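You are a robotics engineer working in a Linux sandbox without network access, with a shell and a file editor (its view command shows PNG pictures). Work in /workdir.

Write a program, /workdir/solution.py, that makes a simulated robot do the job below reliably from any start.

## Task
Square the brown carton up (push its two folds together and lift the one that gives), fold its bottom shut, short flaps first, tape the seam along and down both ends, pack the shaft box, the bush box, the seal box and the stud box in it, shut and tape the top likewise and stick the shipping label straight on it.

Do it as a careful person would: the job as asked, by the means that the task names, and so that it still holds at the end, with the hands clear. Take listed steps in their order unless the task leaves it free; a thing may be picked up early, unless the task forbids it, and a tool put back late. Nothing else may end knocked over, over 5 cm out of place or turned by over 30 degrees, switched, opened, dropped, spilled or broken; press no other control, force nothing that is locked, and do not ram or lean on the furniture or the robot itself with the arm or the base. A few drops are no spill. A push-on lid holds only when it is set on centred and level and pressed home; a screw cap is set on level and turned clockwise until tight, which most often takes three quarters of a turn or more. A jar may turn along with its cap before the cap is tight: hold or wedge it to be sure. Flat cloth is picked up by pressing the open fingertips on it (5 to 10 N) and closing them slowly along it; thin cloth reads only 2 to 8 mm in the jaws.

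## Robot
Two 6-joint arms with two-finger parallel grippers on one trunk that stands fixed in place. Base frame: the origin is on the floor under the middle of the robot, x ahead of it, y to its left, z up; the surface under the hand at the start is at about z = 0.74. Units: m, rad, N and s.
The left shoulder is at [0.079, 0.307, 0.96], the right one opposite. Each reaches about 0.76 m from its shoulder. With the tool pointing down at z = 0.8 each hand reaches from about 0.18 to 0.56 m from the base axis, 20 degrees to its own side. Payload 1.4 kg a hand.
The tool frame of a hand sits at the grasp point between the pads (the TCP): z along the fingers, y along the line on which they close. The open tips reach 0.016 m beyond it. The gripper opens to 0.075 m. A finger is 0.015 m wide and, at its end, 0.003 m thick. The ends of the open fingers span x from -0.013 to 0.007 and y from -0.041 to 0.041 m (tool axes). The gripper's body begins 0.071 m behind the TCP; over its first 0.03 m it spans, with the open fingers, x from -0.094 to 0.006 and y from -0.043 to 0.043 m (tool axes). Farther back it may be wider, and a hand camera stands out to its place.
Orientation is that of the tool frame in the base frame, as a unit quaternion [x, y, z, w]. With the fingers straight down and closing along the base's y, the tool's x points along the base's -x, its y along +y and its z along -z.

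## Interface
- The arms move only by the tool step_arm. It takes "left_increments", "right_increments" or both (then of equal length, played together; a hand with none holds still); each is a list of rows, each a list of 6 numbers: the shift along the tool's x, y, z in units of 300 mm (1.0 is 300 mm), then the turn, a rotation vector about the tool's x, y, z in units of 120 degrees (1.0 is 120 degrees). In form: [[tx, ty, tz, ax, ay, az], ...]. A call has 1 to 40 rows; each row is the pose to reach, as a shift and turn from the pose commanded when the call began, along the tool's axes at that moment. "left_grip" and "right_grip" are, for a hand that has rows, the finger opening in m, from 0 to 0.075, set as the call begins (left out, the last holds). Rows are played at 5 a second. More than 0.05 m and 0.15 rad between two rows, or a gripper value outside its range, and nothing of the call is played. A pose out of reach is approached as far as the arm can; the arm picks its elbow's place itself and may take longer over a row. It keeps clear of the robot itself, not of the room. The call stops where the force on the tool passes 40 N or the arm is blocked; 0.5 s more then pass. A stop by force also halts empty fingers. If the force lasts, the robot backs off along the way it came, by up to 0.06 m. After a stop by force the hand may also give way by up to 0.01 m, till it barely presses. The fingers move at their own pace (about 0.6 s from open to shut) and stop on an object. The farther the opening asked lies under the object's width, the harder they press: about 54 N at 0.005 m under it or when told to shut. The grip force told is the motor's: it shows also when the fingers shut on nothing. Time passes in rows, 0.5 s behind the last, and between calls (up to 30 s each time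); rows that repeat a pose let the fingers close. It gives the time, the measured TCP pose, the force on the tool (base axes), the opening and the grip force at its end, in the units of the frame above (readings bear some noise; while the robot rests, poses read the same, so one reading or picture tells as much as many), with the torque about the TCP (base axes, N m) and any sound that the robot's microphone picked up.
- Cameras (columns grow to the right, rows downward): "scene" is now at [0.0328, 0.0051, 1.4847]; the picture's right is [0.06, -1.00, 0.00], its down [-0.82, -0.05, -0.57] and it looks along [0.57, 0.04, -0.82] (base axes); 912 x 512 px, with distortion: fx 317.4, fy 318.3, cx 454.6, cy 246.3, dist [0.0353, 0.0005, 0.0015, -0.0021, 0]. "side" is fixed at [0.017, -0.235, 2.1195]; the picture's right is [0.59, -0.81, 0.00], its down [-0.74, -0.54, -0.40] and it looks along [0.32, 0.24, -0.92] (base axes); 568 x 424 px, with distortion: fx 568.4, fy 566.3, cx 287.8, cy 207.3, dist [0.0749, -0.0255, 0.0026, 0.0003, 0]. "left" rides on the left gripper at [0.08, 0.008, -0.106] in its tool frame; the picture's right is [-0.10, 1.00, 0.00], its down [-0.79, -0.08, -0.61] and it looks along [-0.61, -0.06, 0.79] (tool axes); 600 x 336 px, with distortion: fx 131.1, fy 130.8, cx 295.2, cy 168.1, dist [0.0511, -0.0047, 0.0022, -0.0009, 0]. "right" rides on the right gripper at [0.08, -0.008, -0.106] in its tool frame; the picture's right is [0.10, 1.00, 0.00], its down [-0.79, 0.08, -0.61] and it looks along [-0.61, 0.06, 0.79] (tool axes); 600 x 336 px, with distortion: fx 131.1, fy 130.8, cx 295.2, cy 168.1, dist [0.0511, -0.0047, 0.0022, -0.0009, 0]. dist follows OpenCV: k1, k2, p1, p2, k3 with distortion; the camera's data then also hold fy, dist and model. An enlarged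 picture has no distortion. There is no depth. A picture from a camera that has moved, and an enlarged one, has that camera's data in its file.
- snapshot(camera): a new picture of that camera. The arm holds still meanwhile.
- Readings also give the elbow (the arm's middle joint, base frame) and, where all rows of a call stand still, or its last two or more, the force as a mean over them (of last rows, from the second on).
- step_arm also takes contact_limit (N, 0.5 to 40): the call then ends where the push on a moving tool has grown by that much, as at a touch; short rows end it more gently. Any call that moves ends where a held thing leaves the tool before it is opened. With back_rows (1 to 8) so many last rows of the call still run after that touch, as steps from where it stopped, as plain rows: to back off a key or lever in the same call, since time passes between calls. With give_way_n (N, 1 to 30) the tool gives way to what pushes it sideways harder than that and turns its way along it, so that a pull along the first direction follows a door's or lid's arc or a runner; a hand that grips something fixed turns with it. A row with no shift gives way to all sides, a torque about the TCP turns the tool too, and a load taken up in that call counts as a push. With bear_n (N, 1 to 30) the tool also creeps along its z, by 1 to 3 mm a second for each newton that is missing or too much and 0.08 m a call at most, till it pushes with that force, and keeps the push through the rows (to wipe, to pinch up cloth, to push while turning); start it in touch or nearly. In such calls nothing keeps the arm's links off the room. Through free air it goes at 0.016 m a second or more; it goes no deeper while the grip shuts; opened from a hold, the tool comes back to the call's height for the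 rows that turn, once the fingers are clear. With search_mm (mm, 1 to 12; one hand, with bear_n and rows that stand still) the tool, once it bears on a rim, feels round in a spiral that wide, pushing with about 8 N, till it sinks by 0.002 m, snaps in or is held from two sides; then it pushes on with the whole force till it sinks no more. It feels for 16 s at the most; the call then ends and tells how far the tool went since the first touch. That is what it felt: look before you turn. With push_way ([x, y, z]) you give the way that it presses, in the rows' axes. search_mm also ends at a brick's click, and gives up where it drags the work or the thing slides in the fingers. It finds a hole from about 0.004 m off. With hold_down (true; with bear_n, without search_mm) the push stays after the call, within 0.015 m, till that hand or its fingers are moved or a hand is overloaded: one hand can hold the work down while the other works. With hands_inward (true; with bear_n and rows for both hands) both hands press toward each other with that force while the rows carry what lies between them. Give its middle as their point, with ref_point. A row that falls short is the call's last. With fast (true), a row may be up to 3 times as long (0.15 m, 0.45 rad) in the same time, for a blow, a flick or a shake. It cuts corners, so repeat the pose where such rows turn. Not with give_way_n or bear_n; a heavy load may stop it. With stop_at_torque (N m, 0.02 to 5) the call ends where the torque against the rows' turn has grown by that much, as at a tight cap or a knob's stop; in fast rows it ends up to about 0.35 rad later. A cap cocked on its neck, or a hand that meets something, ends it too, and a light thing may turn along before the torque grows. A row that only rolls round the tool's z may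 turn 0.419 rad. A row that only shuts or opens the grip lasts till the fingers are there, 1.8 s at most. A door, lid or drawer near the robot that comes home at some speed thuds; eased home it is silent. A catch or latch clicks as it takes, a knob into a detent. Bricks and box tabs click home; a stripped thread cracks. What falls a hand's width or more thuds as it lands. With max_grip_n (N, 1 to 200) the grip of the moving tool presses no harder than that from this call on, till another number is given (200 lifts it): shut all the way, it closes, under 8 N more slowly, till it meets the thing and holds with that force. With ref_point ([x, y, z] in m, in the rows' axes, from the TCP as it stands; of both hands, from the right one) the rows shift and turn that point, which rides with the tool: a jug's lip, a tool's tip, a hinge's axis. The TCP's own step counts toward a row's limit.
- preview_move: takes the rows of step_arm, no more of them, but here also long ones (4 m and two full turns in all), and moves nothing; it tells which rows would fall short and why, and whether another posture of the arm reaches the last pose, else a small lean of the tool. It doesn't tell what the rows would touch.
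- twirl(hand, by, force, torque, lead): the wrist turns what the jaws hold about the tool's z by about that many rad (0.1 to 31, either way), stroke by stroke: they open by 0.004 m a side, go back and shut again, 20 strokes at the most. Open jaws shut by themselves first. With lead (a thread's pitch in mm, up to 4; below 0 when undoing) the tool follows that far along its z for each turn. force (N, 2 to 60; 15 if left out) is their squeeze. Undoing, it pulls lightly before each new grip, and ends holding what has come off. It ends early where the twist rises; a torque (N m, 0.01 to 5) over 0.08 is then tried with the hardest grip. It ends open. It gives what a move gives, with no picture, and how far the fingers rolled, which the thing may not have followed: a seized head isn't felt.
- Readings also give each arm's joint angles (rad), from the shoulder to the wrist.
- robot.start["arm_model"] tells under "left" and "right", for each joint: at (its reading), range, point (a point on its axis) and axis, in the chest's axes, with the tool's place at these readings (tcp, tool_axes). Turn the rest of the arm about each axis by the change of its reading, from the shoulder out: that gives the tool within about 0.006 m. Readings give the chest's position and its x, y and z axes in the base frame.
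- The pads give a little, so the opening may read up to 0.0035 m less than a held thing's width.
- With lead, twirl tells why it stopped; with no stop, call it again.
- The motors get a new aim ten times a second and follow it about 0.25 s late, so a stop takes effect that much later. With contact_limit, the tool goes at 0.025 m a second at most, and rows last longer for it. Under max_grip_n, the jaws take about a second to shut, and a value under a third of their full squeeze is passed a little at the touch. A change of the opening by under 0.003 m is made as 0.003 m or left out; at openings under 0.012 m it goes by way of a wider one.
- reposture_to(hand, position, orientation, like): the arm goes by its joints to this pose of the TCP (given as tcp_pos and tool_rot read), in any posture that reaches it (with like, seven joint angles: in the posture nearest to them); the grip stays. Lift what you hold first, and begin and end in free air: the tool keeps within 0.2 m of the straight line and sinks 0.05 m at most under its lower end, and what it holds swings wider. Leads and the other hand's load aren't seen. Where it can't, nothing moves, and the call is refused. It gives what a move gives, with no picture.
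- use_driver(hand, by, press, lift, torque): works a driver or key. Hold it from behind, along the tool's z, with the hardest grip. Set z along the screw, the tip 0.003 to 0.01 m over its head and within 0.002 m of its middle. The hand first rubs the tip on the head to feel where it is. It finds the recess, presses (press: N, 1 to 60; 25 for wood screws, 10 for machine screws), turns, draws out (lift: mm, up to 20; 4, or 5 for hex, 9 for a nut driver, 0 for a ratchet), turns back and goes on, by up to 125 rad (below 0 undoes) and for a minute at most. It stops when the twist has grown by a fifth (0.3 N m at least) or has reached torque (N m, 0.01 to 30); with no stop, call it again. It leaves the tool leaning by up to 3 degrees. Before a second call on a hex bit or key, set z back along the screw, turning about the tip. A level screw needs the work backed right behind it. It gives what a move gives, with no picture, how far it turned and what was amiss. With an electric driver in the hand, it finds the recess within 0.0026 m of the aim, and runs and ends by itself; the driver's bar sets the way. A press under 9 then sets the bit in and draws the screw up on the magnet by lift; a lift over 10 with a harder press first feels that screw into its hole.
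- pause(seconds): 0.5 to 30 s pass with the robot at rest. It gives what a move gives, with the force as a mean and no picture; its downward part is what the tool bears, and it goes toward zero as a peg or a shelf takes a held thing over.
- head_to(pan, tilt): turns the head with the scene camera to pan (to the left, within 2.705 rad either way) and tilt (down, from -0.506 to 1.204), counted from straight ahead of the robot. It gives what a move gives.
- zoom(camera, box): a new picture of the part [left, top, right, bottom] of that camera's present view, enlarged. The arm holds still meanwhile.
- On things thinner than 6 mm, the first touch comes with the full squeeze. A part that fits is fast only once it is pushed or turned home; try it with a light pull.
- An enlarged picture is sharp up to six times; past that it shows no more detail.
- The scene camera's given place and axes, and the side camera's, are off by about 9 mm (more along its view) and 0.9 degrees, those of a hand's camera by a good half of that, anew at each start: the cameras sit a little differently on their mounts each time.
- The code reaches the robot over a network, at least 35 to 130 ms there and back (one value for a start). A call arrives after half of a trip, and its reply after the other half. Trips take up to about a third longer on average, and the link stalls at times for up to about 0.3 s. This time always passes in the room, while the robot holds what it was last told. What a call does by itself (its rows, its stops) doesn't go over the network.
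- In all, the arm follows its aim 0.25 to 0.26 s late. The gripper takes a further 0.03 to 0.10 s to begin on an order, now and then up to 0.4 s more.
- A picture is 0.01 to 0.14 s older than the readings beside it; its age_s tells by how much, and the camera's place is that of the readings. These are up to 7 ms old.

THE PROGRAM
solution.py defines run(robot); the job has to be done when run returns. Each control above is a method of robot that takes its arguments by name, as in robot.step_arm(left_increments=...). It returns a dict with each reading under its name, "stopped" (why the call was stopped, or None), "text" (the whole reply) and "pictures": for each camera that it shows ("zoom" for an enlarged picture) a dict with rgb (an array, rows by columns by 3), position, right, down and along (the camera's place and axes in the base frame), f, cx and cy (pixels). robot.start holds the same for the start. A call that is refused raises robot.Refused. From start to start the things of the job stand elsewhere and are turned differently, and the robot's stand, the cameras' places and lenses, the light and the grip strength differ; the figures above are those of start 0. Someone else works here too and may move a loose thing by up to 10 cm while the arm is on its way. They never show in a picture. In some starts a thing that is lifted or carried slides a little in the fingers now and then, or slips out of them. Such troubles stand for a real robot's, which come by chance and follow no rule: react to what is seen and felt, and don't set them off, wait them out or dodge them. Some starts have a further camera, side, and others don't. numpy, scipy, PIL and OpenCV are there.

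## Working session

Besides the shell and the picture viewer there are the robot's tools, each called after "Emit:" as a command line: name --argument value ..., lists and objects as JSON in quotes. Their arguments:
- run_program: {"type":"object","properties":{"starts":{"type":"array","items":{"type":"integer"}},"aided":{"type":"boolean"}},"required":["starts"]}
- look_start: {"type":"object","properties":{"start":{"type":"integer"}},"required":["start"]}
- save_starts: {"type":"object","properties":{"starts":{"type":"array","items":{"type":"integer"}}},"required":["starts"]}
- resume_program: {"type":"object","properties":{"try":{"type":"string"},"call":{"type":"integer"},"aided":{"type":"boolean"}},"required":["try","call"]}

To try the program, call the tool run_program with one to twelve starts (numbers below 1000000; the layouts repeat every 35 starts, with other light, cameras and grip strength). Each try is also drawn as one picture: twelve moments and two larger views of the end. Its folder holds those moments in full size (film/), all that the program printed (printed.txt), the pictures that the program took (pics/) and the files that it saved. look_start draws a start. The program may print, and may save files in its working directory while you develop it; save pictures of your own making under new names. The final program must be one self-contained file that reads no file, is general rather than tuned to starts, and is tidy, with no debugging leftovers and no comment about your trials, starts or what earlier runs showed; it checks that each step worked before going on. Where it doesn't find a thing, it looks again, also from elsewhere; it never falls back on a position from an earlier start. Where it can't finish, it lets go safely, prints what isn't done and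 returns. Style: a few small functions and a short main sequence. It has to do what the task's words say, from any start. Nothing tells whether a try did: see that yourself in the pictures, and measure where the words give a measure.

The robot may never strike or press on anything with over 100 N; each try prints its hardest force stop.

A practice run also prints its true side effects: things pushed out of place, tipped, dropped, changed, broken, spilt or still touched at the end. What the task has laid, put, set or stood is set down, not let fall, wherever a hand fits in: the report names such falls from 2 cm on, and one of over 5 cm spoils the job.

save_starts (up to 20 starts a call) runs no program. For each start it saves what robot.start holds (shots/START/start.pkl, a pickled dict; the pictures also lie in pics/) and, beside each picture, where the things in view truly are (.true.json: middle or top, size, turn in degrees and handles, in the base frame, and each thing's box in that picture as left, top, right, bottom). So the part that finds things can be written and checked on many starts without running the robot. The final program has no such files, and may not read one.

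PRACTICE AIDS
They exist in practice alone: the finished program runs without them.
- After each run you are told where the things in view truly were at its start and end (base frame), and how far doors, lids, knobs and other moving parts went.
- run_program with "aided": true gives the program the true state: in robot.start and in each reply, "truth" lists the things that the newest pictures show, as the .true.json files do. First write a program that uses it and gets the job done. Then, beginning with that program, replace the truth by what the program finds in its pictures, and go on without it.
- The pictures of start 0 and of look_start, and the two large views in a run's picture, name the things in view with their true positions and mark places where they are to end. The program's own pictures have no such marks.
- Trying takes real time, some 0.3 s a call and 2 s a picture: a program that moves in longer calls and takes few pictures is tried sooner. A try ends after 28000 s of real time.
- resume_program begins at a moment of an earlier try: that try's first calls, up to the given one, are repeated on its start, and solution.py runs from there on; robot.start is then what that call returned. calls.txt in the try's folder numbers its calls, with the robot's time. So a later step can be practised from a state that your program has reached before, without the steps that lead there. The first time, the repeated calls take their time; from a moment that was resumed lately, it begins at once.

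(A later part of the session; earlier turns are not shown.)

```bash
cd /workdir && sed -n 1,440p src/e_job.py
```

```text
# ---------------------------------------------------------------- picking and placing

ABOVE = 0.055 * Z


def pick(rig, hand, name, grasp, width, force):
    """Takes a thing by this grasp (a pose in its frame) and lifts it a little; False if the jaws missed it."""
    T = rig.places[name] @ grasp
    rig.travel(hand, moved(T, ABOVE), min(0.075, width + 0.03))
    rig.track({hand: [moved(T, 0.04 * Z), T]}, cap=3)
    rig.grip(hand, 0, force)
    rig.shift(**{hand: 0.035 * Z})
    if abs(rig.opening(hand) - width) > 0.007:
        rig.move({hand: T})
        rig.grip(hand, 0.075)
        rig.shift(**{hand: ABOVE})
        return False
    rig.load[hand] = balls_of(name, np.linalg.inv(grasp))
    del rig.blocks[name]
    return True


def release(rig, hand, name, place, spread=0.03):
    rig.grip(hand, min(0.075, rig.opening(hand) + spread))
    rig.load[hand] = NOTHING
    note(rig, name, place)


def set_down(rig, hand, name, grasp, place):
    T = place @ grasp
    rig.travel(hand, moved(T, 0.04 * Z), step=0.03)
    rig.track({hand: moved(T, 0.015 * Z)}, tries=2)
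    rig.move({hand: [moved(rig.told[hand], -0.015 * Z), moved(T, -0.002 * Z)]}, 0.008)
    release(rig, hand, name, place)
    rig.shift(**{hand: ABOVE + 0.01 * Z})


def on_table(rig, points):
    """How far the outermost of these points lies inside the table's edges."""
    return -clearance(np.c_[points[:, :2], np.full((len(points), 2), [-1, 0])][:, None], [rig.table]).max()


def spots(xs, ys, yaws, z=TABLE):
    return [flat(x, y, yaw, z) for x in xs for y in ys for yaw in yaws]


def drag(rig, start, goal, height, reach):
    """Slides the carton with a fingertip of each hand pressed on its top; reach gives their places along it."""
    path = [between(start, goal, s) for s in np.linspace(0, 1, 9)]
    touches, others = {}, [None] * 3
    for hand, along in zip(HANDS, reach):
        def balls(poses):
            return arm_balls(hand, np.array([joints(hand, T) for T in poses[::4]]), hand_balls(0))

        def room(poses):
            apart = min(clearance(mine[None], [], theirs)[0] for mine, theirs in zip(balls(poses), others))
            return min(0.02, apart - 0.01, rig.rate(hand, [moved(T, up * Z) for T in poses[::4] for up in (0.01, 0.04)], ('carton',)))

        touches[hand] = best([[tip(put(T, [0, along, height]), aim(-azimuth * SIGN[hand], lean)) for T in path]
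                              for lean in (25, 10, 40, 55) for azimuth in (45, 20, 70, 0)], room, -0.005)
        others = balls(touches[hand])
    for hand, poses in touches.items():
        rig.travel(hand, moved(poses[0], 0.04 * Z), 0)
    rig.track({hand: moved(poses[0], 0.012 * Z) for hand, poses in touches.items()}, cap=3)
    rig.move({hand: poses[0] for hand, poses in touches.items()}, 0.01)
    way = {hand: unit(tip_of(poses[-1]) - tip_of(poses[0]) + 1e-6 * Z) for hand, poses in touches.items()}
    rig.move({hand: [pushing(hand, poses[0], -4 * Z)] + [pushing(hand, T, 2 * way[hand] - 4 * Z) for T in poses]
              for hand, poses in touches.items()}, 0.01)
    rig.shift(left=0.05 * Z, right=0.05 * Z)


# ---------------------------------------------------------------- the gun

TAPING_GRASP = pose(HANDLE, aim(180))


def plain_grasp(lean):
    return pose(HANDLE, aim(0, lean))


def gun_room(rig, place, grasps):
    """Room to spare for the gun at this place, and for the hand at these grasps."""
    balls = balls_of('gun', moved(place, 0.012 * Z))
    room = clearance(balls[None], rig.obstacles(('gun', 'table')))[0]
    return min(room, on_table(rig, balls[6:]), *(rig.rate('right', moved(place @ G, up * Z), ('gun',), 0.05) + 0.3 * (up - 0.01) for G in grasps for up in (0.01, 0.05)))


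def take_gun(rig, grasp):
    for _ in range(3):
        find_gun(rig)
        if pick(rig, 'right', 'gun', grasp, 0.022, 200):
            return
        rig.retire('right')
    raise Trouble('the tape gun could not be taken')


def turning_place(rig, C, height, lean):
    """The room at the place on the carton where the gun can lie so that the hand can take it either way round, and that place."""
    def room(T):
        poses = [moved(T @ G, up * Z) for G in (plain_grasp(lean), TAPING_GRASP) for up in (0.02, 0.055)]
        spare = 0.1 * margin('right', poses)
        return spare if spare < 0 else min(clearance(balls_of('gun', T)[None], rig.obstacles(('gun', 'carton', 'table')))[0], rig.rate('right', poses, ('gun', 'carton'), 0.05))

    xs, ys = ((-0.06, -0.03, 0), np.arange(-0.24, 0.04, 0.03)) if height < 0.05 else ((-0.03, 0), (-0.06, -0.03, 0, 0.03))
    places = [pose(put(C, [x, y, height]), turn(Z, yaw)) @ pose([-0.03, 0, 0]) for x in xs for y in ys for yaw in range(-100, -20, 10)]
    return max(((room(T), T) for T in places), key=lambda pair: pair[0])


def park_gun(rig):
    """Lays the gun, held for taping, as far to the right as there is room."""
    places = spots(np.arange(0.25, 0.6, 0.03), np.arange(-0.63, -0.1, 0.03), range(75, 300, 15))
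    places = sorted((T for T in places if margin('right', T @ TAPING_GRASP) > 0.12), key=lambda T: balls_of('gun', T)[:, 1].max())
    place = next((T for T in places if gun_room(rig, T, [TAPING_GRASP]) > 0.012), None)
    if place is None:
        raise Trouble('there is no room for the tape gun')
    set_down(rig, 'right', 'gun', TAPING_GRASP, place)


def home_lean(rig, ignore=()):
    return best((0, 15, 30), lambda lean: min(0.015, rig.rate('right', [moved(rig.places['gun home'] @ plain_grasp(lean), up * Z) for up in (0, 0.065)], ('gun', 'table') + ignore)))


def ready_gun(rig):
    """Turns the gun round, since the wrist can tape with it only when it holds it back to front."""
    lean = home_lean(rig)
    place = turning_place(rig, rig.places['carton'], 0.012, lean)[1]
    take_gun(rig, plain_grasp(lean))
    set_down(rig, 'right', 'gun', plain_grasp(lean), place)
    take_gun(rig, TAPING_GRASP)
    park_gun(rig)


def return_gun(rig):
    """Slides the finished carton to where the label can be put on, and turns the gun round on it again."""
    park_gun(rig)
    lean, home = home_lean(rig, ('carton',)), balls_of('gun', rig.places['gun home'])[None]
    goals = [C for C in spots((0.44, 0.48), (0.05, 0.09, 0.13), (25, 0, 90))
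             if standing_room(rig, C, 0.1) > 0.01 and clearance(home, [block(C, *SHAPES['top shut'][0])])[0] > 0.03]
    goals = [C for yaw in (25, 0, 90) for C in goals if abs(yaw_of(C) - yaw) < 1 and turning_place(rig, C, CREASE['top'] + 0.003, lean)[0] > 0.008]
    goal = best([next(C for C in goals if round(yaw_of(C)) == yaw) for yaw in {round(yaw_of(C)) for C in goals}], lambda C: 200 - label_plan(rig, label_places(C))[0])
    slide_shut(rig, 'top', goal, lambda C, tries: gap(C, goal)[0] < 0.02 and gap(C, goal)[1] < 0.15)
    rig.retire('left')
    take_gun(rig, TAPING_GRASP)
    set_down(rig, 'right', 'gun', TAPING_GRASP, turning_place(rig, rig.places['carton'], CREASE['top'] + 0.003, lean)[1])
    take_gun(rig, plain_grasp(lean))
    set_down(rig, 'right', 'gun', plain_grasp(lean), rig.places['gun home'])


# ---------------------------------------------------------------- squaring and turning

def at_fold(C, hand, point, lean=45):
    return C @ tip(point, turn(X, -lean * SIGN[hand]) @ aim(0))


def fold_at(angle):
    """The right fold of the carton as it is opened."""
    return np.array([0, -0.12, 0.004]) + 0.168 * turn(X, -angle) @ -Y


def clamp(C, hand, centre, pitch, out=0.0):
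    """Fingertips against an end wall."""
    R = turn(Y, pitch) @ axes(turn(X, -78 * SIGN[hand]) @ -Z, Z)
    return C @ tip(centre + (0.12 + out) * SIGN[hand] * Y - 0.005 * R[:, 0], R)


# For each quarter turn: the tilts (0 is bottom up), how far the bottom reaches, the grip point and the jaws' opening.
TURNS = {1: ((-90, 0), DEPTH + FLAP, np.array([0, 0, 0.02]), 0.05),
         2: ((0, -90), DEPTH + 0.004, np.array([0.02, 0, 0]), 0.05),
         3: ((-90, -180), DEPTH + 0.004, np.array([0.02, 0, 0.01]), 0.035)}


def quarter_turn(number, start, goal):
    """Frames, grip points and angles by which the carton is turned."""
    tilts, bottom, grip, _ = TURNS[number]

    def height(tilt):
        up = np.cos(np.radians(tilt))
        return max(-up * bottom, up * (DEPTH + FLAP)) + 0.089 * abs(np.sin(np.radians(tilt)))

    shares = np.r_[0, np.linspace(0, 1, 10), 1]
    lifts = np.r_[0, np.full(10, 0.03), 0]
    turned = shares * (tilts[1] - tilts[0])
    return [(between(start, goal, s), (height(tilts[0] + a) + lift) * Z + turn(Y, a) @ grip, a + 90 * (number > 1))
            for s, a, lift in zip(shares, turned, lifts)]


def turn_plan(rig, number, start, goal, ignore=()):
    """The room that a quarter turn leaves, and each hand's best roll for it."""
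    stages, rolls, spare = quarter_turn(number, start, goal), {}, 1

    def rate(hand, roll):
        poses = [clamp(C, hand, p, a + roll) for C, p, a in stages[4:9:2]]
        poses += [clamp(C, hand, p, a + roll, out) for C, p, a in (stages[0], stages[-1]) for out in (0, 0.02)]
        return rig.rate(hand, poses, ('carton',) + ignore, TURNS[number][3])

    for hand in HANDS[::-1]:
        room, rolls[hand] = max((rate(hand, roll), roll) for roll in (-90, -75, -60, -45))
        spare = min(spare, room)
        if spare < -0.01:
            break
    return spare, rolls


def stations():
    """Places where the carton faces the robot, so that both hands reach it alike."""
    return [flat(x, y, np.degrees(np.arctan2(y, x - 0.06)) + skew)
            for x in (0.39, 0.42, 0.45, 0.48) for y in np.arange(0, 0.21, 0.03) for skew in (-6, -3, 0, 3)]


def outline(C, low, high):
    return put(C, [[x, y, 0] for x in (low[0], high[0]) for y in (low[1], high[1])])


def standing_room(rig, C, half):
    """Room round the carton that reaches so far across, and how safely it stands on the table."""
    rim = np.vstack([rod([x, -0.125, 0.03], [x, 0.125, 0.03], 0, 4) for x in (-half, half)])
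    return min(clearance(np.c_[put(C, rim[:, :3]), rim[:, 3]][None], rig.obstacles(('carton', 'table', *BOXES)))[0],
               on_table(rig, outline(C, [-0.07, -0.125], [0.07, 0.125])) - 0.02)


def rate_station(rig, C):
    room = min(standing_room(rig, C, 0.137), 0.01 + 0.1 * swing_poses(C, C, 'bottom')[0])
    return room if room < 0 else min(room, *(turn_plan(rig, n, C, C, tuple(BOXES))[0] for n in TURNS))


def rate_bench(rig, C):
    """How well the open carton stands for folding its short flaps and for packing."""
    return min(standing_room(rig, C, 0.1), 0.1 * swing_poses(C, C, 'bottom')[0], 0.1 * margin('left', inside(C, 'stud box', -0.036, 0.012, 0.02, 0)),
               rig.rate('left', long_flap(C, 'top', 'left', -1, 0, 0.025, 0.03), ('carton', *BOXES)),
               *(short_flap_skew(rig, C, end, hand)[0] for hand in HANDS for end in CREASE))


def rate_squaring(rig, C, station):
    boxes = tuple(BOXES)
    poses = {'left': [at_fold(C, 'left', [0, 0.14, 0.02]), at_fold(C, 'left', [0, 0.12, 0.03], 62)],
             'right': [at_fold(C, 'right', [0, -0.31, 0.02]), cradle(C, 10, 0.06), cradle(C, 90), cradle(C, 135)]}
    rim = np.vstack([rod([x, -0.29, 0.02], [x, 0.12, 0.02], 0, 9) for x in (-0.137, 0, 0.137)])
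    room = clearance(np.c_[put(C, rim[:, :3]), rim[:, 3]][None], rig.obstacles(boxes + ('carton', 'table')))[0]
    spare = min(room, on_table(rig, outline(C, [-0.05, -0.29], [0.05, 0.14])) - 0.01,
                *(rig.rate(hand, poses[hand], boxes + ('carton', 'table')) for hand in HANDS))
    return spare if spare < -0.003 else min(spare, turn_plan(rig, 1, C, station, boxes)[0])


def choose_places(rig):
    """Where the carton is turned, where its flaps are folded, where it is taped and where it is squared."""
    now = rig.places['carton']
    station = best(stations(), lambda C: min(rate_station(rig, C), 0.01) - 0.02 * gap(C, flat(0.44, 0, 0))[0], -0.005)
    bench = best([station] + spots((0.39, 0.42, 0.45), (0, 0.04, 0.08), (0, 8)), lambda C: min(rate_bench(rig, C), 0.01) - 0.01 * gap(C, station)[0], 0)
    options = spots(np.arange(0.38, 0.49, 0.02), np.arange(0, 0.22, 0.03), range(-1, 24, 6))
    squaring = best(options, lambda C: min(rate_squaring(rig, C, station), 0.01) - 0.01 * gap(C, now)[0], -0.003)
    rig.places.update(station=station, bench=bench, squaring=squaring, **{end + ' taping': taping_place(rig, end, bench) for end in CREASE})


LEFT_FOLD, RUN_UP, JAWS = 0.121 * Y, 0.013 * Y, 0.028


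def squeeze(C, right, fold, force, left_lean=38, lift=1):
    """Commands under which the right hand, at this pose, pushes its fold toward the left fingertip."""
    way = C[:3, :3] @ unit(LEFT_FOLD - fold) * force
    return {'left': pushing('left', at_fold(C, 'left', LEFT_FOLD, left_lean), -way * [1, 1, 0] - 3 * Z),
            'right': pushing('right', right, way + lift * Z)}


def span(rig):
    return np.linalg.norm(tip_of(rig.at('left')) - tip_of(rig.at('right')))


def nudge(C, jaws, angle, out=0.0):
    """The right hand with its upper fingertip in the middle of the fold; at angle 0 the lower one is on the table."""
    reach = (jaws / 2 + 0.003) * np.sqrt(0.5)
    return at_fold(C, 'right', fold_at(angle) + [0, -0.002 - reach - out, reach - 0.006])


def meet_folds(rig, C, jaws):
    """Stands the left fingertip on the table as a stop and pushes the carton up to it; C is where it then lies."""
    poses = {'left': at_fold(C, 'left', LEFT_FOLD, 38), 'right': nudge(C, jaws, 0, 0.03)}
    for hand, T in poses.items():
        rig.travel(hand, moved(T, 0.035 * Z), jaws * (hand == 'right'))
    rig.track({hand: moved(T, 0.012 * Z) for hand, T in poses.items()}, cap=3)
    rig.move({hand: [T, pushing(hand, T, -2 * Z)] for hand, T in poses.items()}, 0.008)
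    hover = (rig.at('right')[2, 3] - poses['right'][2, 3] + 0.002) * Z
    rig.track({'right': [moved(nudge(C, jaws, 0, out), hover) for out in (0.03, 0.015)]}, cap=2, step=0.008)
    log('hover', hover[2], rig.at('right')[2, 3] - poses['right'][2, 3] - hover[2], tip_of(rig.at('left'))[2])
    return rig.move(squeeze(C, moved(nudge(C, jaws, 0), hover), fold_at(0), 10, lift=0), 0.006)


def crack_open(rig, C, jaws):
    """Pushes the folds together and lifts the right one a little, so that it stays ajar; False if the carton stayed flat."""
    if not meet_folds(rig, C, jaws):
        return False
    before = span(rig)
    for stages in (((2, 24), (2, 24), (5, 24), (5, 24), (9, 22)), ((16, 16), (22, 12), (27, 10))):
        steps = [squeeze(C, nudge(C, jaws, angle), fold_at(angle), force) for angle, force in stages]
        rig.move({hand: [step[hand] for step in steps] for hand in HANDS}, 0.008)
        log('crack', find_shear(rig, C), round(1000 * (span(rig) - before), 1))
    gave = span(rig) < before - 0.005
    rig.move(squeeze(C, nudge(C, jaws, 14), fold_at(14), 6), 0.01)
    rig.move({'left': [at_fold(C, 'left', LEFT_FOLD, 38)] * 2, 'right': [nudge(C, jaws, 4, 0.002), nudge(C, jaws, 6, 0.035)]}, 0.01)
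    log('cracked', gave, find_shear(rig, C))
    return gave


def cradle(C, angle, out=0.0):
    """The right jaws, open by JAWS, astride the right fold."""
    below = max(angle, 45)
    lower = JAWS * np.sqrt(0.5) / np.sin(np.radians(below)) * turn(X, -below) @ Y
    return at_fold(C, 'right', fold_at(angle) + lower + JAWS / 2 * turn(X, -45) @ Z - out * Y)


def lift_fold(rig, C, angles):
    steps = [squeeze(C, cradle(C, a), fold_at(a), np.interp(a, [10, 16, 22, 30, 45, 90], [18, 15, 12, 9, 6.5, 4.5]),
                     np.interp(a, [10, 30, 75, 105], [38, 45, 45, 62])) for a in angles]
    rig.insist({hand: [step[hand] for step in steps] for hand in HANDS}, 0.009)
    log('lift', angles[-1], find_shear(rig, C), rig.at('right')[:3, 3] - cradle(C, angles[-1])[:3, 3], tip_of(rig.at('left')) - put(C, LEFT_FOLD), round(span(rig), 3))


def square_up(rig):
    """Opens the carton and bends it past square, so that it springs back to square."""
    for jaws in (0.007, 0.01, 0.004, 0.007):
        C = find_carton(rig, 'flat') @ pose(RUN_UP)
        if not crack_open(rig, C, jaws):
            rig.shift(left=0.05 * Z, right=0.05 * Z)
            continue
        rig.move({'right': [cradle(C, 10, 0.06), cradle(C, 10, 0.06)]}, 0.02, grip={'right': 0.07})
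        rig.move({'right': cradle(C, 10)}, 0.012)
        rig.grip('right', JAWS)
        for angles in ((11,), (16,), (22,), (30,), (45,)):
            lift_fold(rig, C, angles)
        if find_shear(rig, C) > 25:
            break
        rig.insist({'left': [at_fold(C, 'left', LEFT_FOLD)] * 3, 'right': [cradle(C, 25, 0.02), cradle(C, 10, 0.01), cradle(C, 10, 0.06)]}, 0.01)
        rig.shift(left=0.05 * Z, right=0.05 * Z)
    else:
        raise Trouble('the carton would not open')
    for angles in ((60, 75), (90, 105), (120,), (130,)):
        lift_fold(rig, C, angles)
    rig.call('pause', seconds=30)
    rig.insist({'right': [cradle(C, a) for a in (120, 105, 90)] + [backed(cradle(C, 85), 0.04)]}, 0.012)
    rig.insist({'left': at_fold(C, 'left', LEFT_FOLD + [0, 0.03, 0.004], 62)}, 0.012)
    rig.shift(left=C[:3, :3] @ [0, 0.03, 0.06])
    log('square', find_shear(rig, C))
    if abs(find_shear(rig, C) - 90) > 15:
        raise Trouble('the carton is not square')


def turn_over(rig, number, before, after):
    """Turns the carton by a quarter between both hands and sets it down at the station."""
    start = find_carton(rig, before)
    spare, rolls = turn_plan(rig, number, start, rig.places['station'])
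    log('turn', number, spare, rolls)
    if spare < -0.01:
        raise Trouble('the carton stands where it cannot be turned')
    plan = quarter_turn(number, start, rig.places['station'])

    def poses(stages, out=0.0, force=0.0):
        return {hand: [pushing(hand, clamp(C, hand, p, a + rolls[hand], out), -force * SIGN[hand] * C[:3, 1]) for C, p, a in stages] for hand in HANDS}

    for hand, (T,) in poses(plan[:1], 0.02).items():
        rig.travel(hand, T, TURNS[number][3])
    rig.move(poses(plan[:1]), 0.012)
    for stages in (plan[:1] + plan[:2], plan[2:7], plan[7:-1], plan[-1:]):
        rig.move(poses(stages, force=6), 0.011)
        log(' turning', turn_report(rig, stages[-1]))
    rig.move(poses(plan[-1:], 0.003), 0.006)
    rig.move(poses(plan[-1:], 0.035))
    note(rig, 'carton', rig.places['station'], after)


# ---------------------------------------------------------------- the flaps

def short_flap(C, end, hand, skew, angle, out=0.0):
    """A fingertip on the outside of the short flap on this hand's side."""
    side = SIGN[hand]
    point = [0.025 * (end == 'top' and hand == 'right'), side * (LENGTH + out), CREASE[end] - 0.0035] + 0.066 * turn(X, side * angle) @ Z
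    return C @ tip(point, aim(-90 * side + skew, np.interp(angle, [70, 130], [45, 15])))


def short_flap_skew(rig, C, end, hand):
    """The room that a hand has at its short flap, and how far it is best turned for it."""
    return max((min(0.012, rig.rate(hand, [short_flap(C, end, hand, skew, *at) for at in ((0, 0.04), (30, 0.06), (70,), (97,), (155,))], ('carton', *BOXES)))
                - 1e-5 * abs(skew), skew) for skew in (0, -12, 12, -24, 24))


def long_flap(C, end, hand, side, angle, out=0.003, along=0.008):
    """A fingertip on the outside of the far (side 1) or near (side -1) long flap."""
    point = [side * WIDTH, SIGN[hand] * along, CREASE[end]] + turn(Y, -side * angle) @ [side * out, 0, 0.067]
    azimuth, leans = (-115, [55, 50]) if side > 0 else (20, [65, 50]) if hand == 'right' else (-50, [55, 35])
    return C @ tip(point, aim(azimuth, np.interp(angle, [0, 90], leans)))


def fold_short_flaps(rig, end):
    """Bends both flaps far in and holds them, since card springs back; over the boxes a long flap traps the right one."""
    C = on_bench(rig, end)
    deepest = {'left': 155, 'right': 155 if end == 'bottom' else 97}
    skews = {hand: short_flap_skew(rig, C, end, hand)[1] for hand in HANDS}

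    def on(hand, *at):
        return short_flap(C, end, hand, skews[hand], *at)

    def let_go(*hands):
        rig.insist({hand: [on(hand, a) for a in np.linspace(deepest[hand], 45, 8)] + [on(hand, 30, 0.06)] for hand in hands}, 0.025)

    for hand in HANDS:
        rig.travel(hand, on(hand, 0, 0.04), 0)
    rig.insist({hand: [on(hand, min(a, deepest[hand])) for a in range(0, 156, 5)] for hand in HANDS}, 0.02)
    rig.call('pause', seconds=30)
    if end == 'bottom':
        return let_go(*HANDS)
    let_go('left')
    rig.travel('left', long_flap(C, end, 'left', -1, 0, 0.025, 0.03))
    rig.track({'left': [long_flap(C, end, 'left', -1, a, along=0.03) for a in range(0, 71, 10)]}, cap=6)
    let_go('right')
    rig.move({'left': [long_flap(C, end, 'left', -1, 45, along=0.03), long_flap(C, end, 'left', -1, 25, 0.04, 0.03)]})


def swing_poses(start, goal, end):
    """The left jaws round the far flap's edge on the way from start to goal, and the margin that the joints keep."""
    options = [[between(start, goal, s) @ pose([WIDTH, along, CREASE[end] + 0.072 + 0.004 * (lean > 70)], aim(-90, lean)) for s in np.linspace(0, 1, 6)]
               for along, lean in ((0.06, 50), (0.06, 62), (0.03, 62), (0.03, 68), (0.02, 75))]
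    return max(((min(0.15, margin('left', poses + [moved(poses[k], 0.04 * Z) for k in (0, -1)])), poses) for poses in options), key=lambda pair: pair[0])


def swing_to(rig, end, goal):
    """Slides and turns the open carton by its far flap."""
    for _ in range(3):
        C = find_carton(rig, end + ' open')
        distance, angle = gap(C, goal)
        if distance < 0.015 and angle < 0.08:
            return C
        poses = swing_poses(C, goal, end)[1]
        rig.travel('left', moved(poses[0], 0.04 * Z), 0.07)
        rig.track({'left': [moved(poses[0], 0.025 * Z), poses[0]]}, cap=3)
        rig.grip('left', 0)
        rig.track({'left': poses[1:] + poses[-1:]}, cap=6, step=0.012)
        rig.grip('left', 0.05)
        rig.shift(left=0.045 * Z)
        note(rig, 'carton', goal, end + ' open')
    return find_carton(rig, end + ' open')
```

```bash
cd /workdir && sed -n 440,880p src/e_job.py
```

```text
    return find_carton(rig, end + ' open')


def on_bench(rig, end):
    C = find_carton(rig, end + ' open')
    return C if rate_bench(rig, C) > 0.003 else swing_to(rig, end, rig.places['bench'])


def fold_long_flaps(rig, end):
    """Turns the carton to where it is taped, and bends both long flaps down."""
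    rig.retire('right')
    C = swing_to(rig, end, rig.places[end + ' taping'])
    for hand in HANDS[::-1]:
        rig.travel(hand, long_flap(C, end, hand, SIGN[hand], 0, 0.035), 0)
    first = {'left': 0, 'right': 30 * (end == 'top')}
    rig.track({hand: [long_flap(C, end, hand, SIGN[hand], first[hand], 0.015)] for hand in HANDS}, cap=3)
    for share in (0, 0.12, 0.27, 0.43, 0.6, 0.75, 0.9, 1, 1):
        rig.track({hand: long_flap(C, end, hand, SIGN[hand], first[hand] + share * (88 - first[hand])) for hand in HANDS}, cap=10)
    log('long', share, flaps(truth(rig)), [rig.force(hand) for hand in HANDS])
    rig.call('pause', seconds=8)
    rig.move({hand: [long_flap(C, end, hand, SIGN[hand], a) for a in (75, 62, 50)] + [long_flap(C, end, hand, SIGN[hand], 35, 0.05)] for hand in HANDS}, 0.02)
    note(rig, 'carton', C, end + ' ajar')


# ---------------------------------------------------------------- taping

def gun_on(C, end, along, up, tilt):
    """The right hand's pose with the roller's middle at this place on the seam's plane."""
    R = turn(X, tilt) @ np.column_stack([-Z, -Y, -X])
    return C @ pose([0, along, CREASE[end] + 0.0035 + up] - R @ ROLLER, R) @ TAPING_GRASP


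def press_on(C, end, across, along, azimuth, lean, up=0.0):
    return C @ tip([across, along, CREASE[end] + 0.0035 + up], aim(azimuth, lean))


FIRST_HOLD = (0, 0.07, -90, 60)
STROKE = ((-0.165, -0.06, -3), (-0.162, 0.035, -3), (0, 0.012, -25), (0.12, 0.012, -48), (0.137, -0.065, -48), (0.15, -0.06, -22))


def side_hold(rig, C, end):
    """How the left hand best holds the carton while the gun goes down its left end, and the room it has then."""
    gun = np.vstack([hand_balls(0.022), balls_of('gun', np.linalg.inv(TAPING_GRASP))])
    right = arm_balls('right', np.array([joints('right', gun_on(C, end, *at)) for at in STROKE[2:]]), gun).reshape(-1, 4)
    holds = [(0.066, along, azimuth - yaw_of(C), lean) for along in (0.04, 0.08) for azimuth in (-100, -85, -70) for lean in (55, 70)]
    holds = [hold for hold in holds if rig.rate('left', [press_on(C, end, *hold, up) for up in (0, 0.05)], ('carton', *BOXES)) > 0.01]
    rooms = [clearance(arm_balls('left', joints('left', press_on(C, end, *hold)), hand_balls(0.03)), [], right)[0] for hold in holds]
    return max(zip(rooms, holds), default=(-1, None))


def taping_place(rig, end, station):
    def score(C):
        ignore = ('carton', 'table', 'gun') + tuple(BOXES)
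        spare = min(0.025, standing_room(rig, C, 0.1),
                    rig.rate('right', [gun_on(C, end, *at) for at in STROKE], ignore, 0.022, balls_of('gun', np.linalg.inv(TAPING_GRASP))),
                    0.2 * swing_poses(C, C, end)[0], rig.rate('left', [press_on(C, end, *FIRST_HOLD, up) for up in (0, 0.085)], ignore, 0.055),
                    *(rig.rate(hand, [long_flap(C, end, hand, SIGN[hand], *at) for at in ((0, 0.035), (35, 0.05), (88,))], ignore) for hand in HANDS))
        return spare if spare < 0 else min(spare, side_hold(rig, C, end)[0] - 0.01) + 0.002 * (1 - gap(C, station)[1])

    return best(spots(np.arange(0.42, 0.55, 0.03), np.arange(-0.03, 0.16, 0.03), range(45, 76, 10)), score, 0)


def hold_down(rig, C, end, hold, stages):
    """Presses on the top with both left fingers, through stages of height and opening."""
    rig.travel('left', press_on(C, end, *hold, stages[0][0]), stages[0][1])
    for up, opening in stages[1:]:
        rig.track({'left': press_on(C, end, *hold, up)}, cap=12, grip={'left': opening})
    rig.move({'left': pushing('left', press_on(C, end, *hold, 0.005), -15 * Z)}, 0.01)
    log('hold', tip_of(rig.at('left'))[2] - C[2, 3] - CREASE[end] - 0.0035, rig.force('left'), flaps(truth(rig)))


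class Stroke:
    """The roller's run over the carton; what it touches and what the camera sees tell how far off the readings are."""

    def __init__(self, rig, C, end):
        self.rig, self.C, self.end, self.error, self.sag = rig, C, end, np.zeros(3), np.zeros(6)

    def reading(self):
        gun = self.rig.at('right') @ np.linalg.inv(TAPING_GRASP)
        return put(np.linalg.inv(self.C) @ gun, ROLLER) - (CREASE[self.end] + 0.0035) * Z

    def goal(self, at):
        return moved(gun_on(self.C, self.end, *at), -self.C[:3, :3] @ self.error)

    def roll(self, path, push=(0, 0), step=0.01):
        """Runs the roller through the path's places (along, up, tilt), pushing along and up with these forces."""
        rows = []
        for T in map(self.goal, path):
            gun = T @ np.linalg.inv(TAPING_GRASP)
            lead = lead_for('right', T, self.C[:3, :3] @ np.r_[0, push], put(gun, ROLLER)) + lead_for('right', T, 4.5 * Z, put(gun, [0.03, 0, 0.029]))
            rows.append(tool('right', joints('right', T) + lead + self.sag))
        self.rig.move({'right': rows}, step)
        log('roll', path[-1], push, roller_report(self.rig, self.C, self.end), self.error * 1000, self.rig.heard[-12:])

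    def settle(self, at):
        """Goes to a place in free air and learns how far the arm sags there."""
        self.roll([at], step=0.02)
        self.sag += 0.8 * (joints('right', self.goal(at)) - joints('right', self.rig.at('right')))

    def touch(self, at, push):
        """Bears on the carton and learns where its face is."""
        self.roll([at], push)
        k = 1 if push[0] else 2
        self.error[k] = np.clip(at[k - 1] - self.reading()[k], -0.025, 0.025)
        self.roll([at], push)

    def sight(self):
        self.error[0] = find_roller(self.rig, self.C, self.end, self.reading() + self.error)[0] - self.reading()[0]


def tape(rig, end):
    """Lays one strip up the right end, along the seam and down the left end, and cuts it."""
    take_gun(rig, TAPING_GRASP)
    C = find_carton(rig, end + ' ajar')
    hold_down(rig, C, end, FIRST_HOLD, ((0.085, 0.075), (0.048, 0.075), (0.036, 0.062), (0.025, 0.053), (0.014, 0.048), (0.005, 0.045)))
    C = find_carton(rig, end + ' shut')
    rig.travel('right', gun_on(C, end, -0.15, 0.05, -3), step=0.035)
    stroke, rig.heard = Stroke(rig, C, end), ''
    stroke.settle((-0.16, 0.03, -3))
    stroke.sight()
    stroke.settle((-0.163, -0.06, -3))
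    stroke.touch((-0.1365, -0.06, -3), (6, 0))
    stroke.roll([(-0.1365, 0.025, -3)], (6, 0), 0.008)
    stroke.roll([(-0.116, 0.025, -3)])
    stroke.touch((-0.116, 0.0125, -3), (0, -7))
    stroke.sight()
    stroke.roll([(-0.02, 0.0125, -15)], (0, -7))
    rig.shift(left=0.05 * Z)
    stroke.sight()
    hold_down(rig, C, end, side_hold(rig, C, end)[1], ((0.04, 0.03), (0.01, 0.03)))
    stroke.roll([(0.04, 0.0125, -35), (0.09, 0.0125, -48)], (0, -7))
    stroke.touch((0.09, 0.0125, -48), (0, -7))
    stroke.sight()
    stroke.roll([(0.12, 0.0125, -48)], (0, -7))
    stroke.roll([(0.156, 0.0125, -48)], (0, -4))
    stroke.roll([(0.15, -0.008, -48)])
    stroke.touch((0.1365, -0.008, -48), (-6, 0))
    stroke.roll([(0.1365, -0.062, -48)], (-6, 0), 0.008)
    stroke.roll([(0.1365, -0.062, -20)], (-5, 0))
    stroke.roll([(0.165, -0.055, -25), (0.17, 0.04, -35)], step=0.015)
    rig.shift(left=0.05 * Z)
    rig.retire('left')
    log('taped', rig.heard.count('rip'), rig.heard.count('snap'), flaps(truth(rig)), tape_shot(rig, C, end))


def slide_shut(rig, end, goal, serves):
    """Slides the taped carton toward the goal until its place serves."""
    for tries in range(4):
        C = find_carton(rig, end + ' shut')
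        if serves(C, tries):
            return
        drag(rig, C, goal, CREASE[end] + 0.003, (0.08, -0.08))
    raise Trouble('the carton could not be slid into place')


def upend(rig):
    """Brings the carton, taped at the bottom, back to the station and stands it upright."""
    park_gun(rig)
    goal = rig.places['station']
    slide_shut(rig, 'bottom', goal, lambda C, tries: turn_plan(rig, 2, C, goal)[0] > 0.002 - 0.002 * tries)
    turn_over(rig, 2, 'bottom shut', 'lying')
    turn_over(rig, 3, 'lying', 'top open')


# ---------------------------------------------------------------- the boxes

def box_grasp(name, azimuth, lean, along=0.0):
    return pose([along, 0, max(0.021, BOXES[name][2] - 0.016)], aim(azimuth, lean))


def work_space(rig):
    """The blocks that the carton will sweep and the balls of the left hand, as far as they come near the table."""
    F, S, A, B, T = (rig.places[name] for name in ('carton', 'squaring', 'station', 'bench', 'bottom taping'))
    blocks = [block(between(F, S, s), [-0.145, -0.3, 0], [0.145, 0.135, 0.2]) for s in (0, 0.5, 1)]
    blocks += [block(between(C, T, s), [-0.115, -0.15, 0], [0.115, 0.15, 0.2]) for s in (0, 0.5, 1) for C in (A, B)]
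    blocks += [block(S, [-0.145, 0, 0], [0.145, 0.19, 0.2]), block(A, [-0.16, -0.15, 0], [0.16, 0.15, 0.2]),
               block(B, [0, -0.3, 0], [0.45, 0.17, 0.2])]
    poses = [at_fold(S, 'left', LEFT_FOLD + out * Y, lean) for out in (0, 0.03) for lean in (45, 62)]
    for number, start in ((1, S), (2, A), (3, A)):
        roll = turn_plan(rig, number, start, A, tuple(BOXES))[1].get('left', -60)
        poses += [clamp(C, 'left', p, a + roll, 0.01) for C, p, a in quarter_turn(number, start, A)]
    balls = arm_balls('left', np.array([joints('left', T) for T in poses]), hand_balls(0.04)).reshape(-1, 4) + [0, 0, 0, 0.015]
    return blocks, balls[balls[:, 2] - balls[:, 3] < TABLE + 0.05]


def stands_clear(name, place, space):
    return clearance(balls_of(name, place)[None], *space)[0]


def box_grasps(rig, name, place, leans=(0, 15, -15, 30, 45), along=0.0, least=0.003):
    """Those of the grasps with these leans that the arm can make at this place of the box, the best first."""
    grasps = [pose(R=turn(Z, flip)) @ box_grasp(name, 0, lean, along) for lean in leans for flip in (0, 180)]
    opening = min(0.075, BOXES[name][1] + 0.03)
    rated = [(rig.rate('left', [moved(place @ G, up * Z) for up in (0.005, 0.065)], (name,), opening), G) for G in grasps]
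    return [G for spare, G in sorted(rated, key=lambda pair: -min(pair[0], 0.008)) if spare > least]


def packing_grasps(rig, name, place, least=0.003):
    return box_grasps(rig, name, place, PACKING[name][2:3], PACKING[name][3], least)


def is_free(rig, name, place, room):
    balls = balls_of(name, moved(place, 0.005 * Z))
    return on_table(rig, balls) > min(0.02, on_table(rig, balls_of(name, rig.places[name]))) and clearance(balls[None], rig.obstacles((name, 'table')))[0] > room


def carry_box(rig, name, space):
    """Takes a box to the nearest free place outside the space, lying so that it can be packed from there."""
    B = rig.places[name]
    grasps = box_grasps(rig, name, B)
    places = spots(np.arange(0.2, 0.56, 0.025), np.arange(0.25, 0.74, 0.025), (0, -30, 30, -60, -90))
    for place in sorted(places, key=lambda T: gap(T, B)[0]) if grasps else ():
        if stands_clear(name, place, space) > 0.006 and is_free(rig, name, place, 0.025) and packing_grasps(rig, name, place, 0.007):
            for G in grasps:
                P = place @ pose(R=turn(Z, 180 * (G[0, 0] > 0)))
                if rig.rate('left', [moved(P @ G, up * Z) for up in (0.005, 0.065)], (name,), 0.075) > 0.004:
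                    if pick(rig, 'left', name, G, BOXES[name][1], 15):
                        set_down(rig, 'left', name, G, P)
                    return True
    return False


def slide_box(rig, name, place, T):
    """Slides a box to the place with the fingertips, whose pose is T, on its top."""
    end = place @ np.linalg.inv(rig.places[name]) @ T
    rig.travel('left', moved(T, 0.03 * Z), 0.022)
    rig.track({'left': moved(T, 0.012 * Z)}, cap=3, tries=2)
    rig.move({'left': [T, pushing('left', T, -8 * Z), pushing('left', end, 4 * unit(tip_of(end) - tip_of(T)) - 8 * Z)]}, 0.01)
    rig.shift(left=0.05 * Z)


def pull_box(rig, name, space):
    """Slides a box that the jaws cannot take to where they can, or else out of the space."""
    B = rig.places[name]
    away = unit((B[:3, 3] - shoulder('left')) * [1, 1, 0])
    azimuth = np.degrees(np.arctan2(away[1], away[0]))
    top = put(B, BOXES[name][2] * Z) + 0.005 * away
    touches = [tip(top, aim(azimuth + skew, lean)) for skew in (0, -25, 25) for lean in (*range(20, 71, 5), 0, -20, -35)]
    T = best(touches, lambda T: min(0.01, rig.rate('left', [moved(T, up * Z) for up in (0.005, 0.03)], (name,), 0.022)), -1)
    places = [pose(B[:3, 3] - distance * turn(Z, way) @ away, turn(Z, twist) @ B[:3, :3])
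              for distance in (0.04, 0.07, 0.1, 0.14) for twist in (0, -25, 25) for way in (0, -25, 25, -50, 50, -75, 75, -100, 100, -140, 140, 180)]
    places = [P for P in places if rig.rate('left', moved(T, 0.01 * Z), (name,), 0.022) > 0 and all(is_free(rig, name, between(B, P, s), 0.012 * s - 0.004) for s in (0.3, 0.6, 1))
              and rig.rate('left', moved(P @ np.linalg.inv(B) @ T, 0.01 * Z), (name,), 0.022) > 0.004]
    for serves in (lambda P: stands_clear(name, P, space) > 0.01 and packing_grasps(rig, name, P, 0.008),
                   lambda P: box_grasps(rig, name, P, least=0.008),
                   lambda P: stands_clear(name, P, space) > 0.015 > stands_clear(name, B, space)):
        place = next(filter(serves, places), None)
        if place is not None:
            slide_box(rig, name, place, T)
            return True
    return False


def shift_box(rig, name, space):
    """Moves a box out of the space and within reach, or else a neighbour that hinders this."""
    if carry_box(rig, name, space) or pull_box(rig, name, space):
        return
    B = rig.places[name]
    around = space[0] + [block(flat(*B[:2, 3], 0), [-0.19, -0.1, 0], [0.1, 0.1, 0.1])], space[1]
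    neighbours = [other for other in BOXES if other != name and other in rig.blocks and stands_clear(other, rig.places[other], (around[0][-1:], None)) < 0]
    if not any(way(rig, other, around) for way in (carry_box, pull_box) for other in neighbours):
        raise Trouble(f'the {name} cannot be moved')


def clear_boxes(rig, zone, space):
    """Moves the boxes that stand in the zone to outside the space."""
    for _ in range(12):
        in_the_way = [name for name in BOXES if stands_clear(name, find_box(rig, name), zone) < -0.004]
        if not in_the_way:
            return
        shift_box(rig, min(in_the_way, key=lambda name: (not box_grasps(rig, name, rig.places[name]), rig.places[name][0, 3])), space)
    raise Trouble('the boxes could not be moved out of the way')


def clear_table(rig):
    """Slides the flat carton to where it can be squared, and moves the boxes out of the way."""
    choose_places(rig)
    goal = rig.places['squaring'] @ pose(-RUN_UP)
    least = min(0.004, rate_squaring(rig, rig.places['squaring'], rig.places['station']) - 0.001)
    for tries in range(4):
        C, space = find_carton(rig, 'flat'), work_space(rig)
        if gap(C, goal)[0] < 0.025 and rate_squaring(rig, C @ pose(RUN_UP), rig.places['station']) > least - 0.003 * tries:
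            return clear_boxes(rig, space, space)
        clear_boxes(rig, (space[0][:3], None), space)
        drag(rig, C, goal, 0.01, (0.04, -0.2))
        rig.retire('right')
    raise Trouble('the flat carton could not be slid into place')


# For each box: its place across and along the carton, the hand's lean and where along the box it grips.
PACKING = {'shaft box': (0.035, -0.062, 32, -0.004), 'bush box': (-0.036, -0.074, 32, -0.012),
           'seal box': (0.035, 0.022, -8, 0.006), 'stud box': (-0.036, 0.012, -5, 0.014)}


def take_box(rig, name):
    for _ in range(6):
        grasps = packing_grasps(rig, name, find_box(rig, name))
        if not grasps:
            shift_box(rig, name, ([block(rig.places['carton'], [-0.11, -0.3, 0], [0.11, 0.16, 0.2])], None))
        elif pick(rig, 'left', name, grasps[0], BOXES[name][1], 15):
            return
    raise Trouble(f'the {name} could not be taken')


def inside(C, name, x, y, z, side, pitch=0):
    """The left hand that holds a box at this place in the carton, tilted across and along it."""
    return C @ pose([x, y, z], turn(Y, -side) @ turn(X, -pitch) @ turn(Z, -90)) @ box_grasp(name, 0, *PACKING[name][2:])


def pack(rig, name):
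    """Lowers the box into the carton, tilted as far as the arm's reach asks for."""
    across, along, lean, _ = PACKING[name]
    rig.retire('right')
    C = on_bench(rig, 'top')
    take_box(rig, name)
    above, pitch = (along + 0.01, 0) if lean > 0 else (along - 0.01, 20)

    def tilted(x, y, z, pitch=0):
        return best([inside(C, name, x, y, z, side, pitch) for side in (0, 8, 15, 22)], lambda T: min(0.2, margin('left', T)), -0.1)

    way = [tilted(0, above, 0.215, pitch), tilted(0, above, 0.14, pitch / 2), tilted(across / 3, above, 0.075), tilted(across, above, 0.045)]
    rig.travel('left', way[0], step=0.03)
    rig.track({'left': way + [tilted(across, along, 0.018)]}, cap=6)
    rig.move({'left': moved(rig.told['left'], -0.013 * Z)}, 0.006)
    release(rig, 'left', name, C @ flat(across, along, -90, 0.007), 0.012)
    del rig.blocks[name]
    rig.insist({'left': [tilted(across, along, 0.05)] + way[2::-1]}, 0.025)


# ---------------------------------------------------------------- the label

def label_grasp(pitch, skew, roll, along=-0.042, up=0.0):
    """The jaws above and below the label's free end, in the label's frame."""
    return tip([along, 0, up], turn(Y, pitch) @ turn(Z, skew) @ aim(0, 90, roll))


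def under_label(pitch, skew, roll):
    """The open jaws with the lower fingertip under the label's free end."""
    p = np.radians(pitch)
    return label_grasp(pitch, skew, roll, -0.042 + 0.02 * np.sin(p), 0.02 * np.cos(p) - 0.015 * np.tan(p) - 0.006)


def label_places(C):
    return [C @ flat(side * 0.045, 0, way, CREASE['top'] + 0.0035) for side in (-1, 1) for way in (90, -90)]


def label_plan(rig, places):
    """Cost, pitch, skew and roll for taking the label, and its place, the pitch and the left hand's aim for sticking it."""
    plans = [(999,)]
    for skew in range(-45, 46, 15):
        for roll in (90, -90):
            def reaches(pitch):
                T = rig.places['label'] @ under_label(pitch, skew, roll)
                return rig.rate('right', [T, backed(T, 0.035), moved(T, 0.06 * Z)], ('feeder',), 0.04) > 0.005

            pitch = next(filter(reaches, range(10, 56, 5)), None)
            for P in places if pitch else ():
                for slope in (30, 40):
                    T = P @ label_grasp(slope, skew, roll, up=0.008)
                    if rig.rate('right', [T, moved(T, 0.07 * Z), moved(T, -0.04 * P[:3, 0])], ('carton',), 0.01) > 0.008:
                        right = arm_balls('right', joints('right', T), hand_balls(0))[0]
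                        for R in (aim(azimuth, lean) for azimuth in (-40, -70, -10) for lean in (25, 45)):
                            presses = [tip(put(P, [x, 0, 0.02]), R) for x in (0.045, 0.01, -0.045)]
                            balls = arm_balls('left', np.array([joints('left', press) for press in presses[:2]]), hand_balls(0))
                            if rig.rate('left', presses, ('carton',)) > 0.008 and clearance(balls, [], right).min() > 0.015:
                                plans.append((max(pitch, 20) + 0.2 * abs(skew) + 0.3 * slope, pitch, skew, roll, P, slope, R))
                                break
    plans.sort(key=lambda plan: plan[0])
    return next(plan for plan in plans if len(plan) == 1 or rig.allows('right', backed(rig.places['label'] @ under_label(*plan[1:4]), 0.04)))


def take_label(rig, pitch, skew, roll):
    F = find_label(rig)
    T = F @ under_label(pitch, skew, roll)
    feeder = rig.blocks['feeder']
    rig.blocks['feeder'] = [block(F, [-0.03, -0.06, -0.075], [0.085, 0.06, 0])]
    rig.travel('right', backed(T, 0.04), 0.04)
    rig.track({'right': [backed(T, 0.03), T]}, cap=3, step=0.008)
    p = np.radians(pitch)
    T = moved(rig.told['right'], 0.015 * np.tan(p) * Z)
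    rig.move({'right': T}, 0.008)
    rig.move({'right': moved(T, -0.02 * np.sin(p) * F[:3, 0])}, 0.005, grip={'right': 0}, wait=5, max_grip_n=30)
    rig.move({'right': moved(rig.told['right'], 0.1 * Z)}, 0.012)
    rig.blocks['feeder'] = feeder


def press_label(rig, P, R, places):
    """Presses the label on with the left fingertip, spot by spot; the fingertip stays on the last."""
    rows = []
    for x in places:
        T = tip(put(P, [x, 0, 0]), R)
        rows += [moved(T, 0.015 * Z), T, pushing('left', T, -6 * Z), pushing('left', T, -6.1 * Z), T, moved(T, 0.015 * Z)]
    rig.move({'left': rows[:-2]}, 0.012)


def stick_label(rig, places=None):
    cost, pitch, skew, roll, P, slope, R = label_plan(rig, places or label_places(find_carton(rig, 'top shut')))
    log('label plan', cost, pitch, skew, roll, P[:3, 3], yaw_of(P), slope)
    take_label(rig, pitch, skew, roll)
    aimed = P
    rig.load['right'] = np.array([[0, 0, 0.04, 0.035]])
    rig.travel('right', P @ label_grasp(slope, skew, roll, up=0.09), step=0.025)
    rig.load['right'] = NOTHING
    for _ in range(4):
        rig.track({'right': [aimed @ label_grasp(slope, skew, roll, up=up) for up in (0.05, 0.012)]}, cap=3, step=0.01)
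        lies = find_held_label(rig, P)
        log('label lies', lies[:2, 3] - P[:2, 3], wrap(yaw_of(lies) - yaw_of(P)))
        if gap(lies, P)[0] < 0.005 and gap(lies, P)[1] < 0.025:
            break
        aimed = P @ np.linalg.inv(lies) @ aimed
        rig.move({'right': moved(rig.told['right'], 0.04 * Z)})
    rig.travel('left', tip(put(P, [0.045, 0, 0.03]), R), 0)
    press_label(rig, lies, R, (0.045, 0.025, 0.008))
    rig.grip('right', 0.012)
    rig.move({'right': [moved(rig.told['right'], 0.004 * Z - 0.04 * P[:3, 0]), moved(rig.told['right'], 0.05 * Z - 0.06 * P[:3, 0])]}, 0.008)
    rig.retire('right')
    rig.shift(left=0.015 * Z)
    press_label(rig, lies, R, (-0.012, -0.03, -0.047))
    rig.shift(left=0.05 * Z)
    rig.retire('left')
    lies = find_held_label(rig, P)
    log('label ends', lies[:2, 3] - P[:2, 3], wrap(yaw_of(lies) - yaw_of(P)))


STEPS = (
    ('looking over the table', survey),
    ('readying the tape gun', ready_gun),
    ('clearing the table', clear_table),
    ('squaring the carton', square_up),
    ('turning it bottom up', lambda rig: turn_over(rig, 1, 'lying', 'bottom open')),
    ('folding the short bottom flaps', lambda rig: fold_short_flaps(rig, 'bottom')),
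    ('folding the long bottom flaps', lambda rig: fold_long_flaps(rig, 'bottom')),
    ('taping the bottom', lambda rig: tape(rig, 'bottom')),
    ('turning it upright', upend),
    *((f'packing the {name}', lambda rig, name=name: pack(rig, name)) for name in BOXES),
    ('folding the short top flaps', lambda rig: fold_short_flaps(rig, 'top')),
    ('folding the long top flaps', lambda rig: fold_long_flaps(rig, 'top')),
    ('taping the top', lambda rig: tape(rig, 'top')),
    ('putting the tape gun back', return_gun),
    ('sticking the label on', stick_label),
)
```

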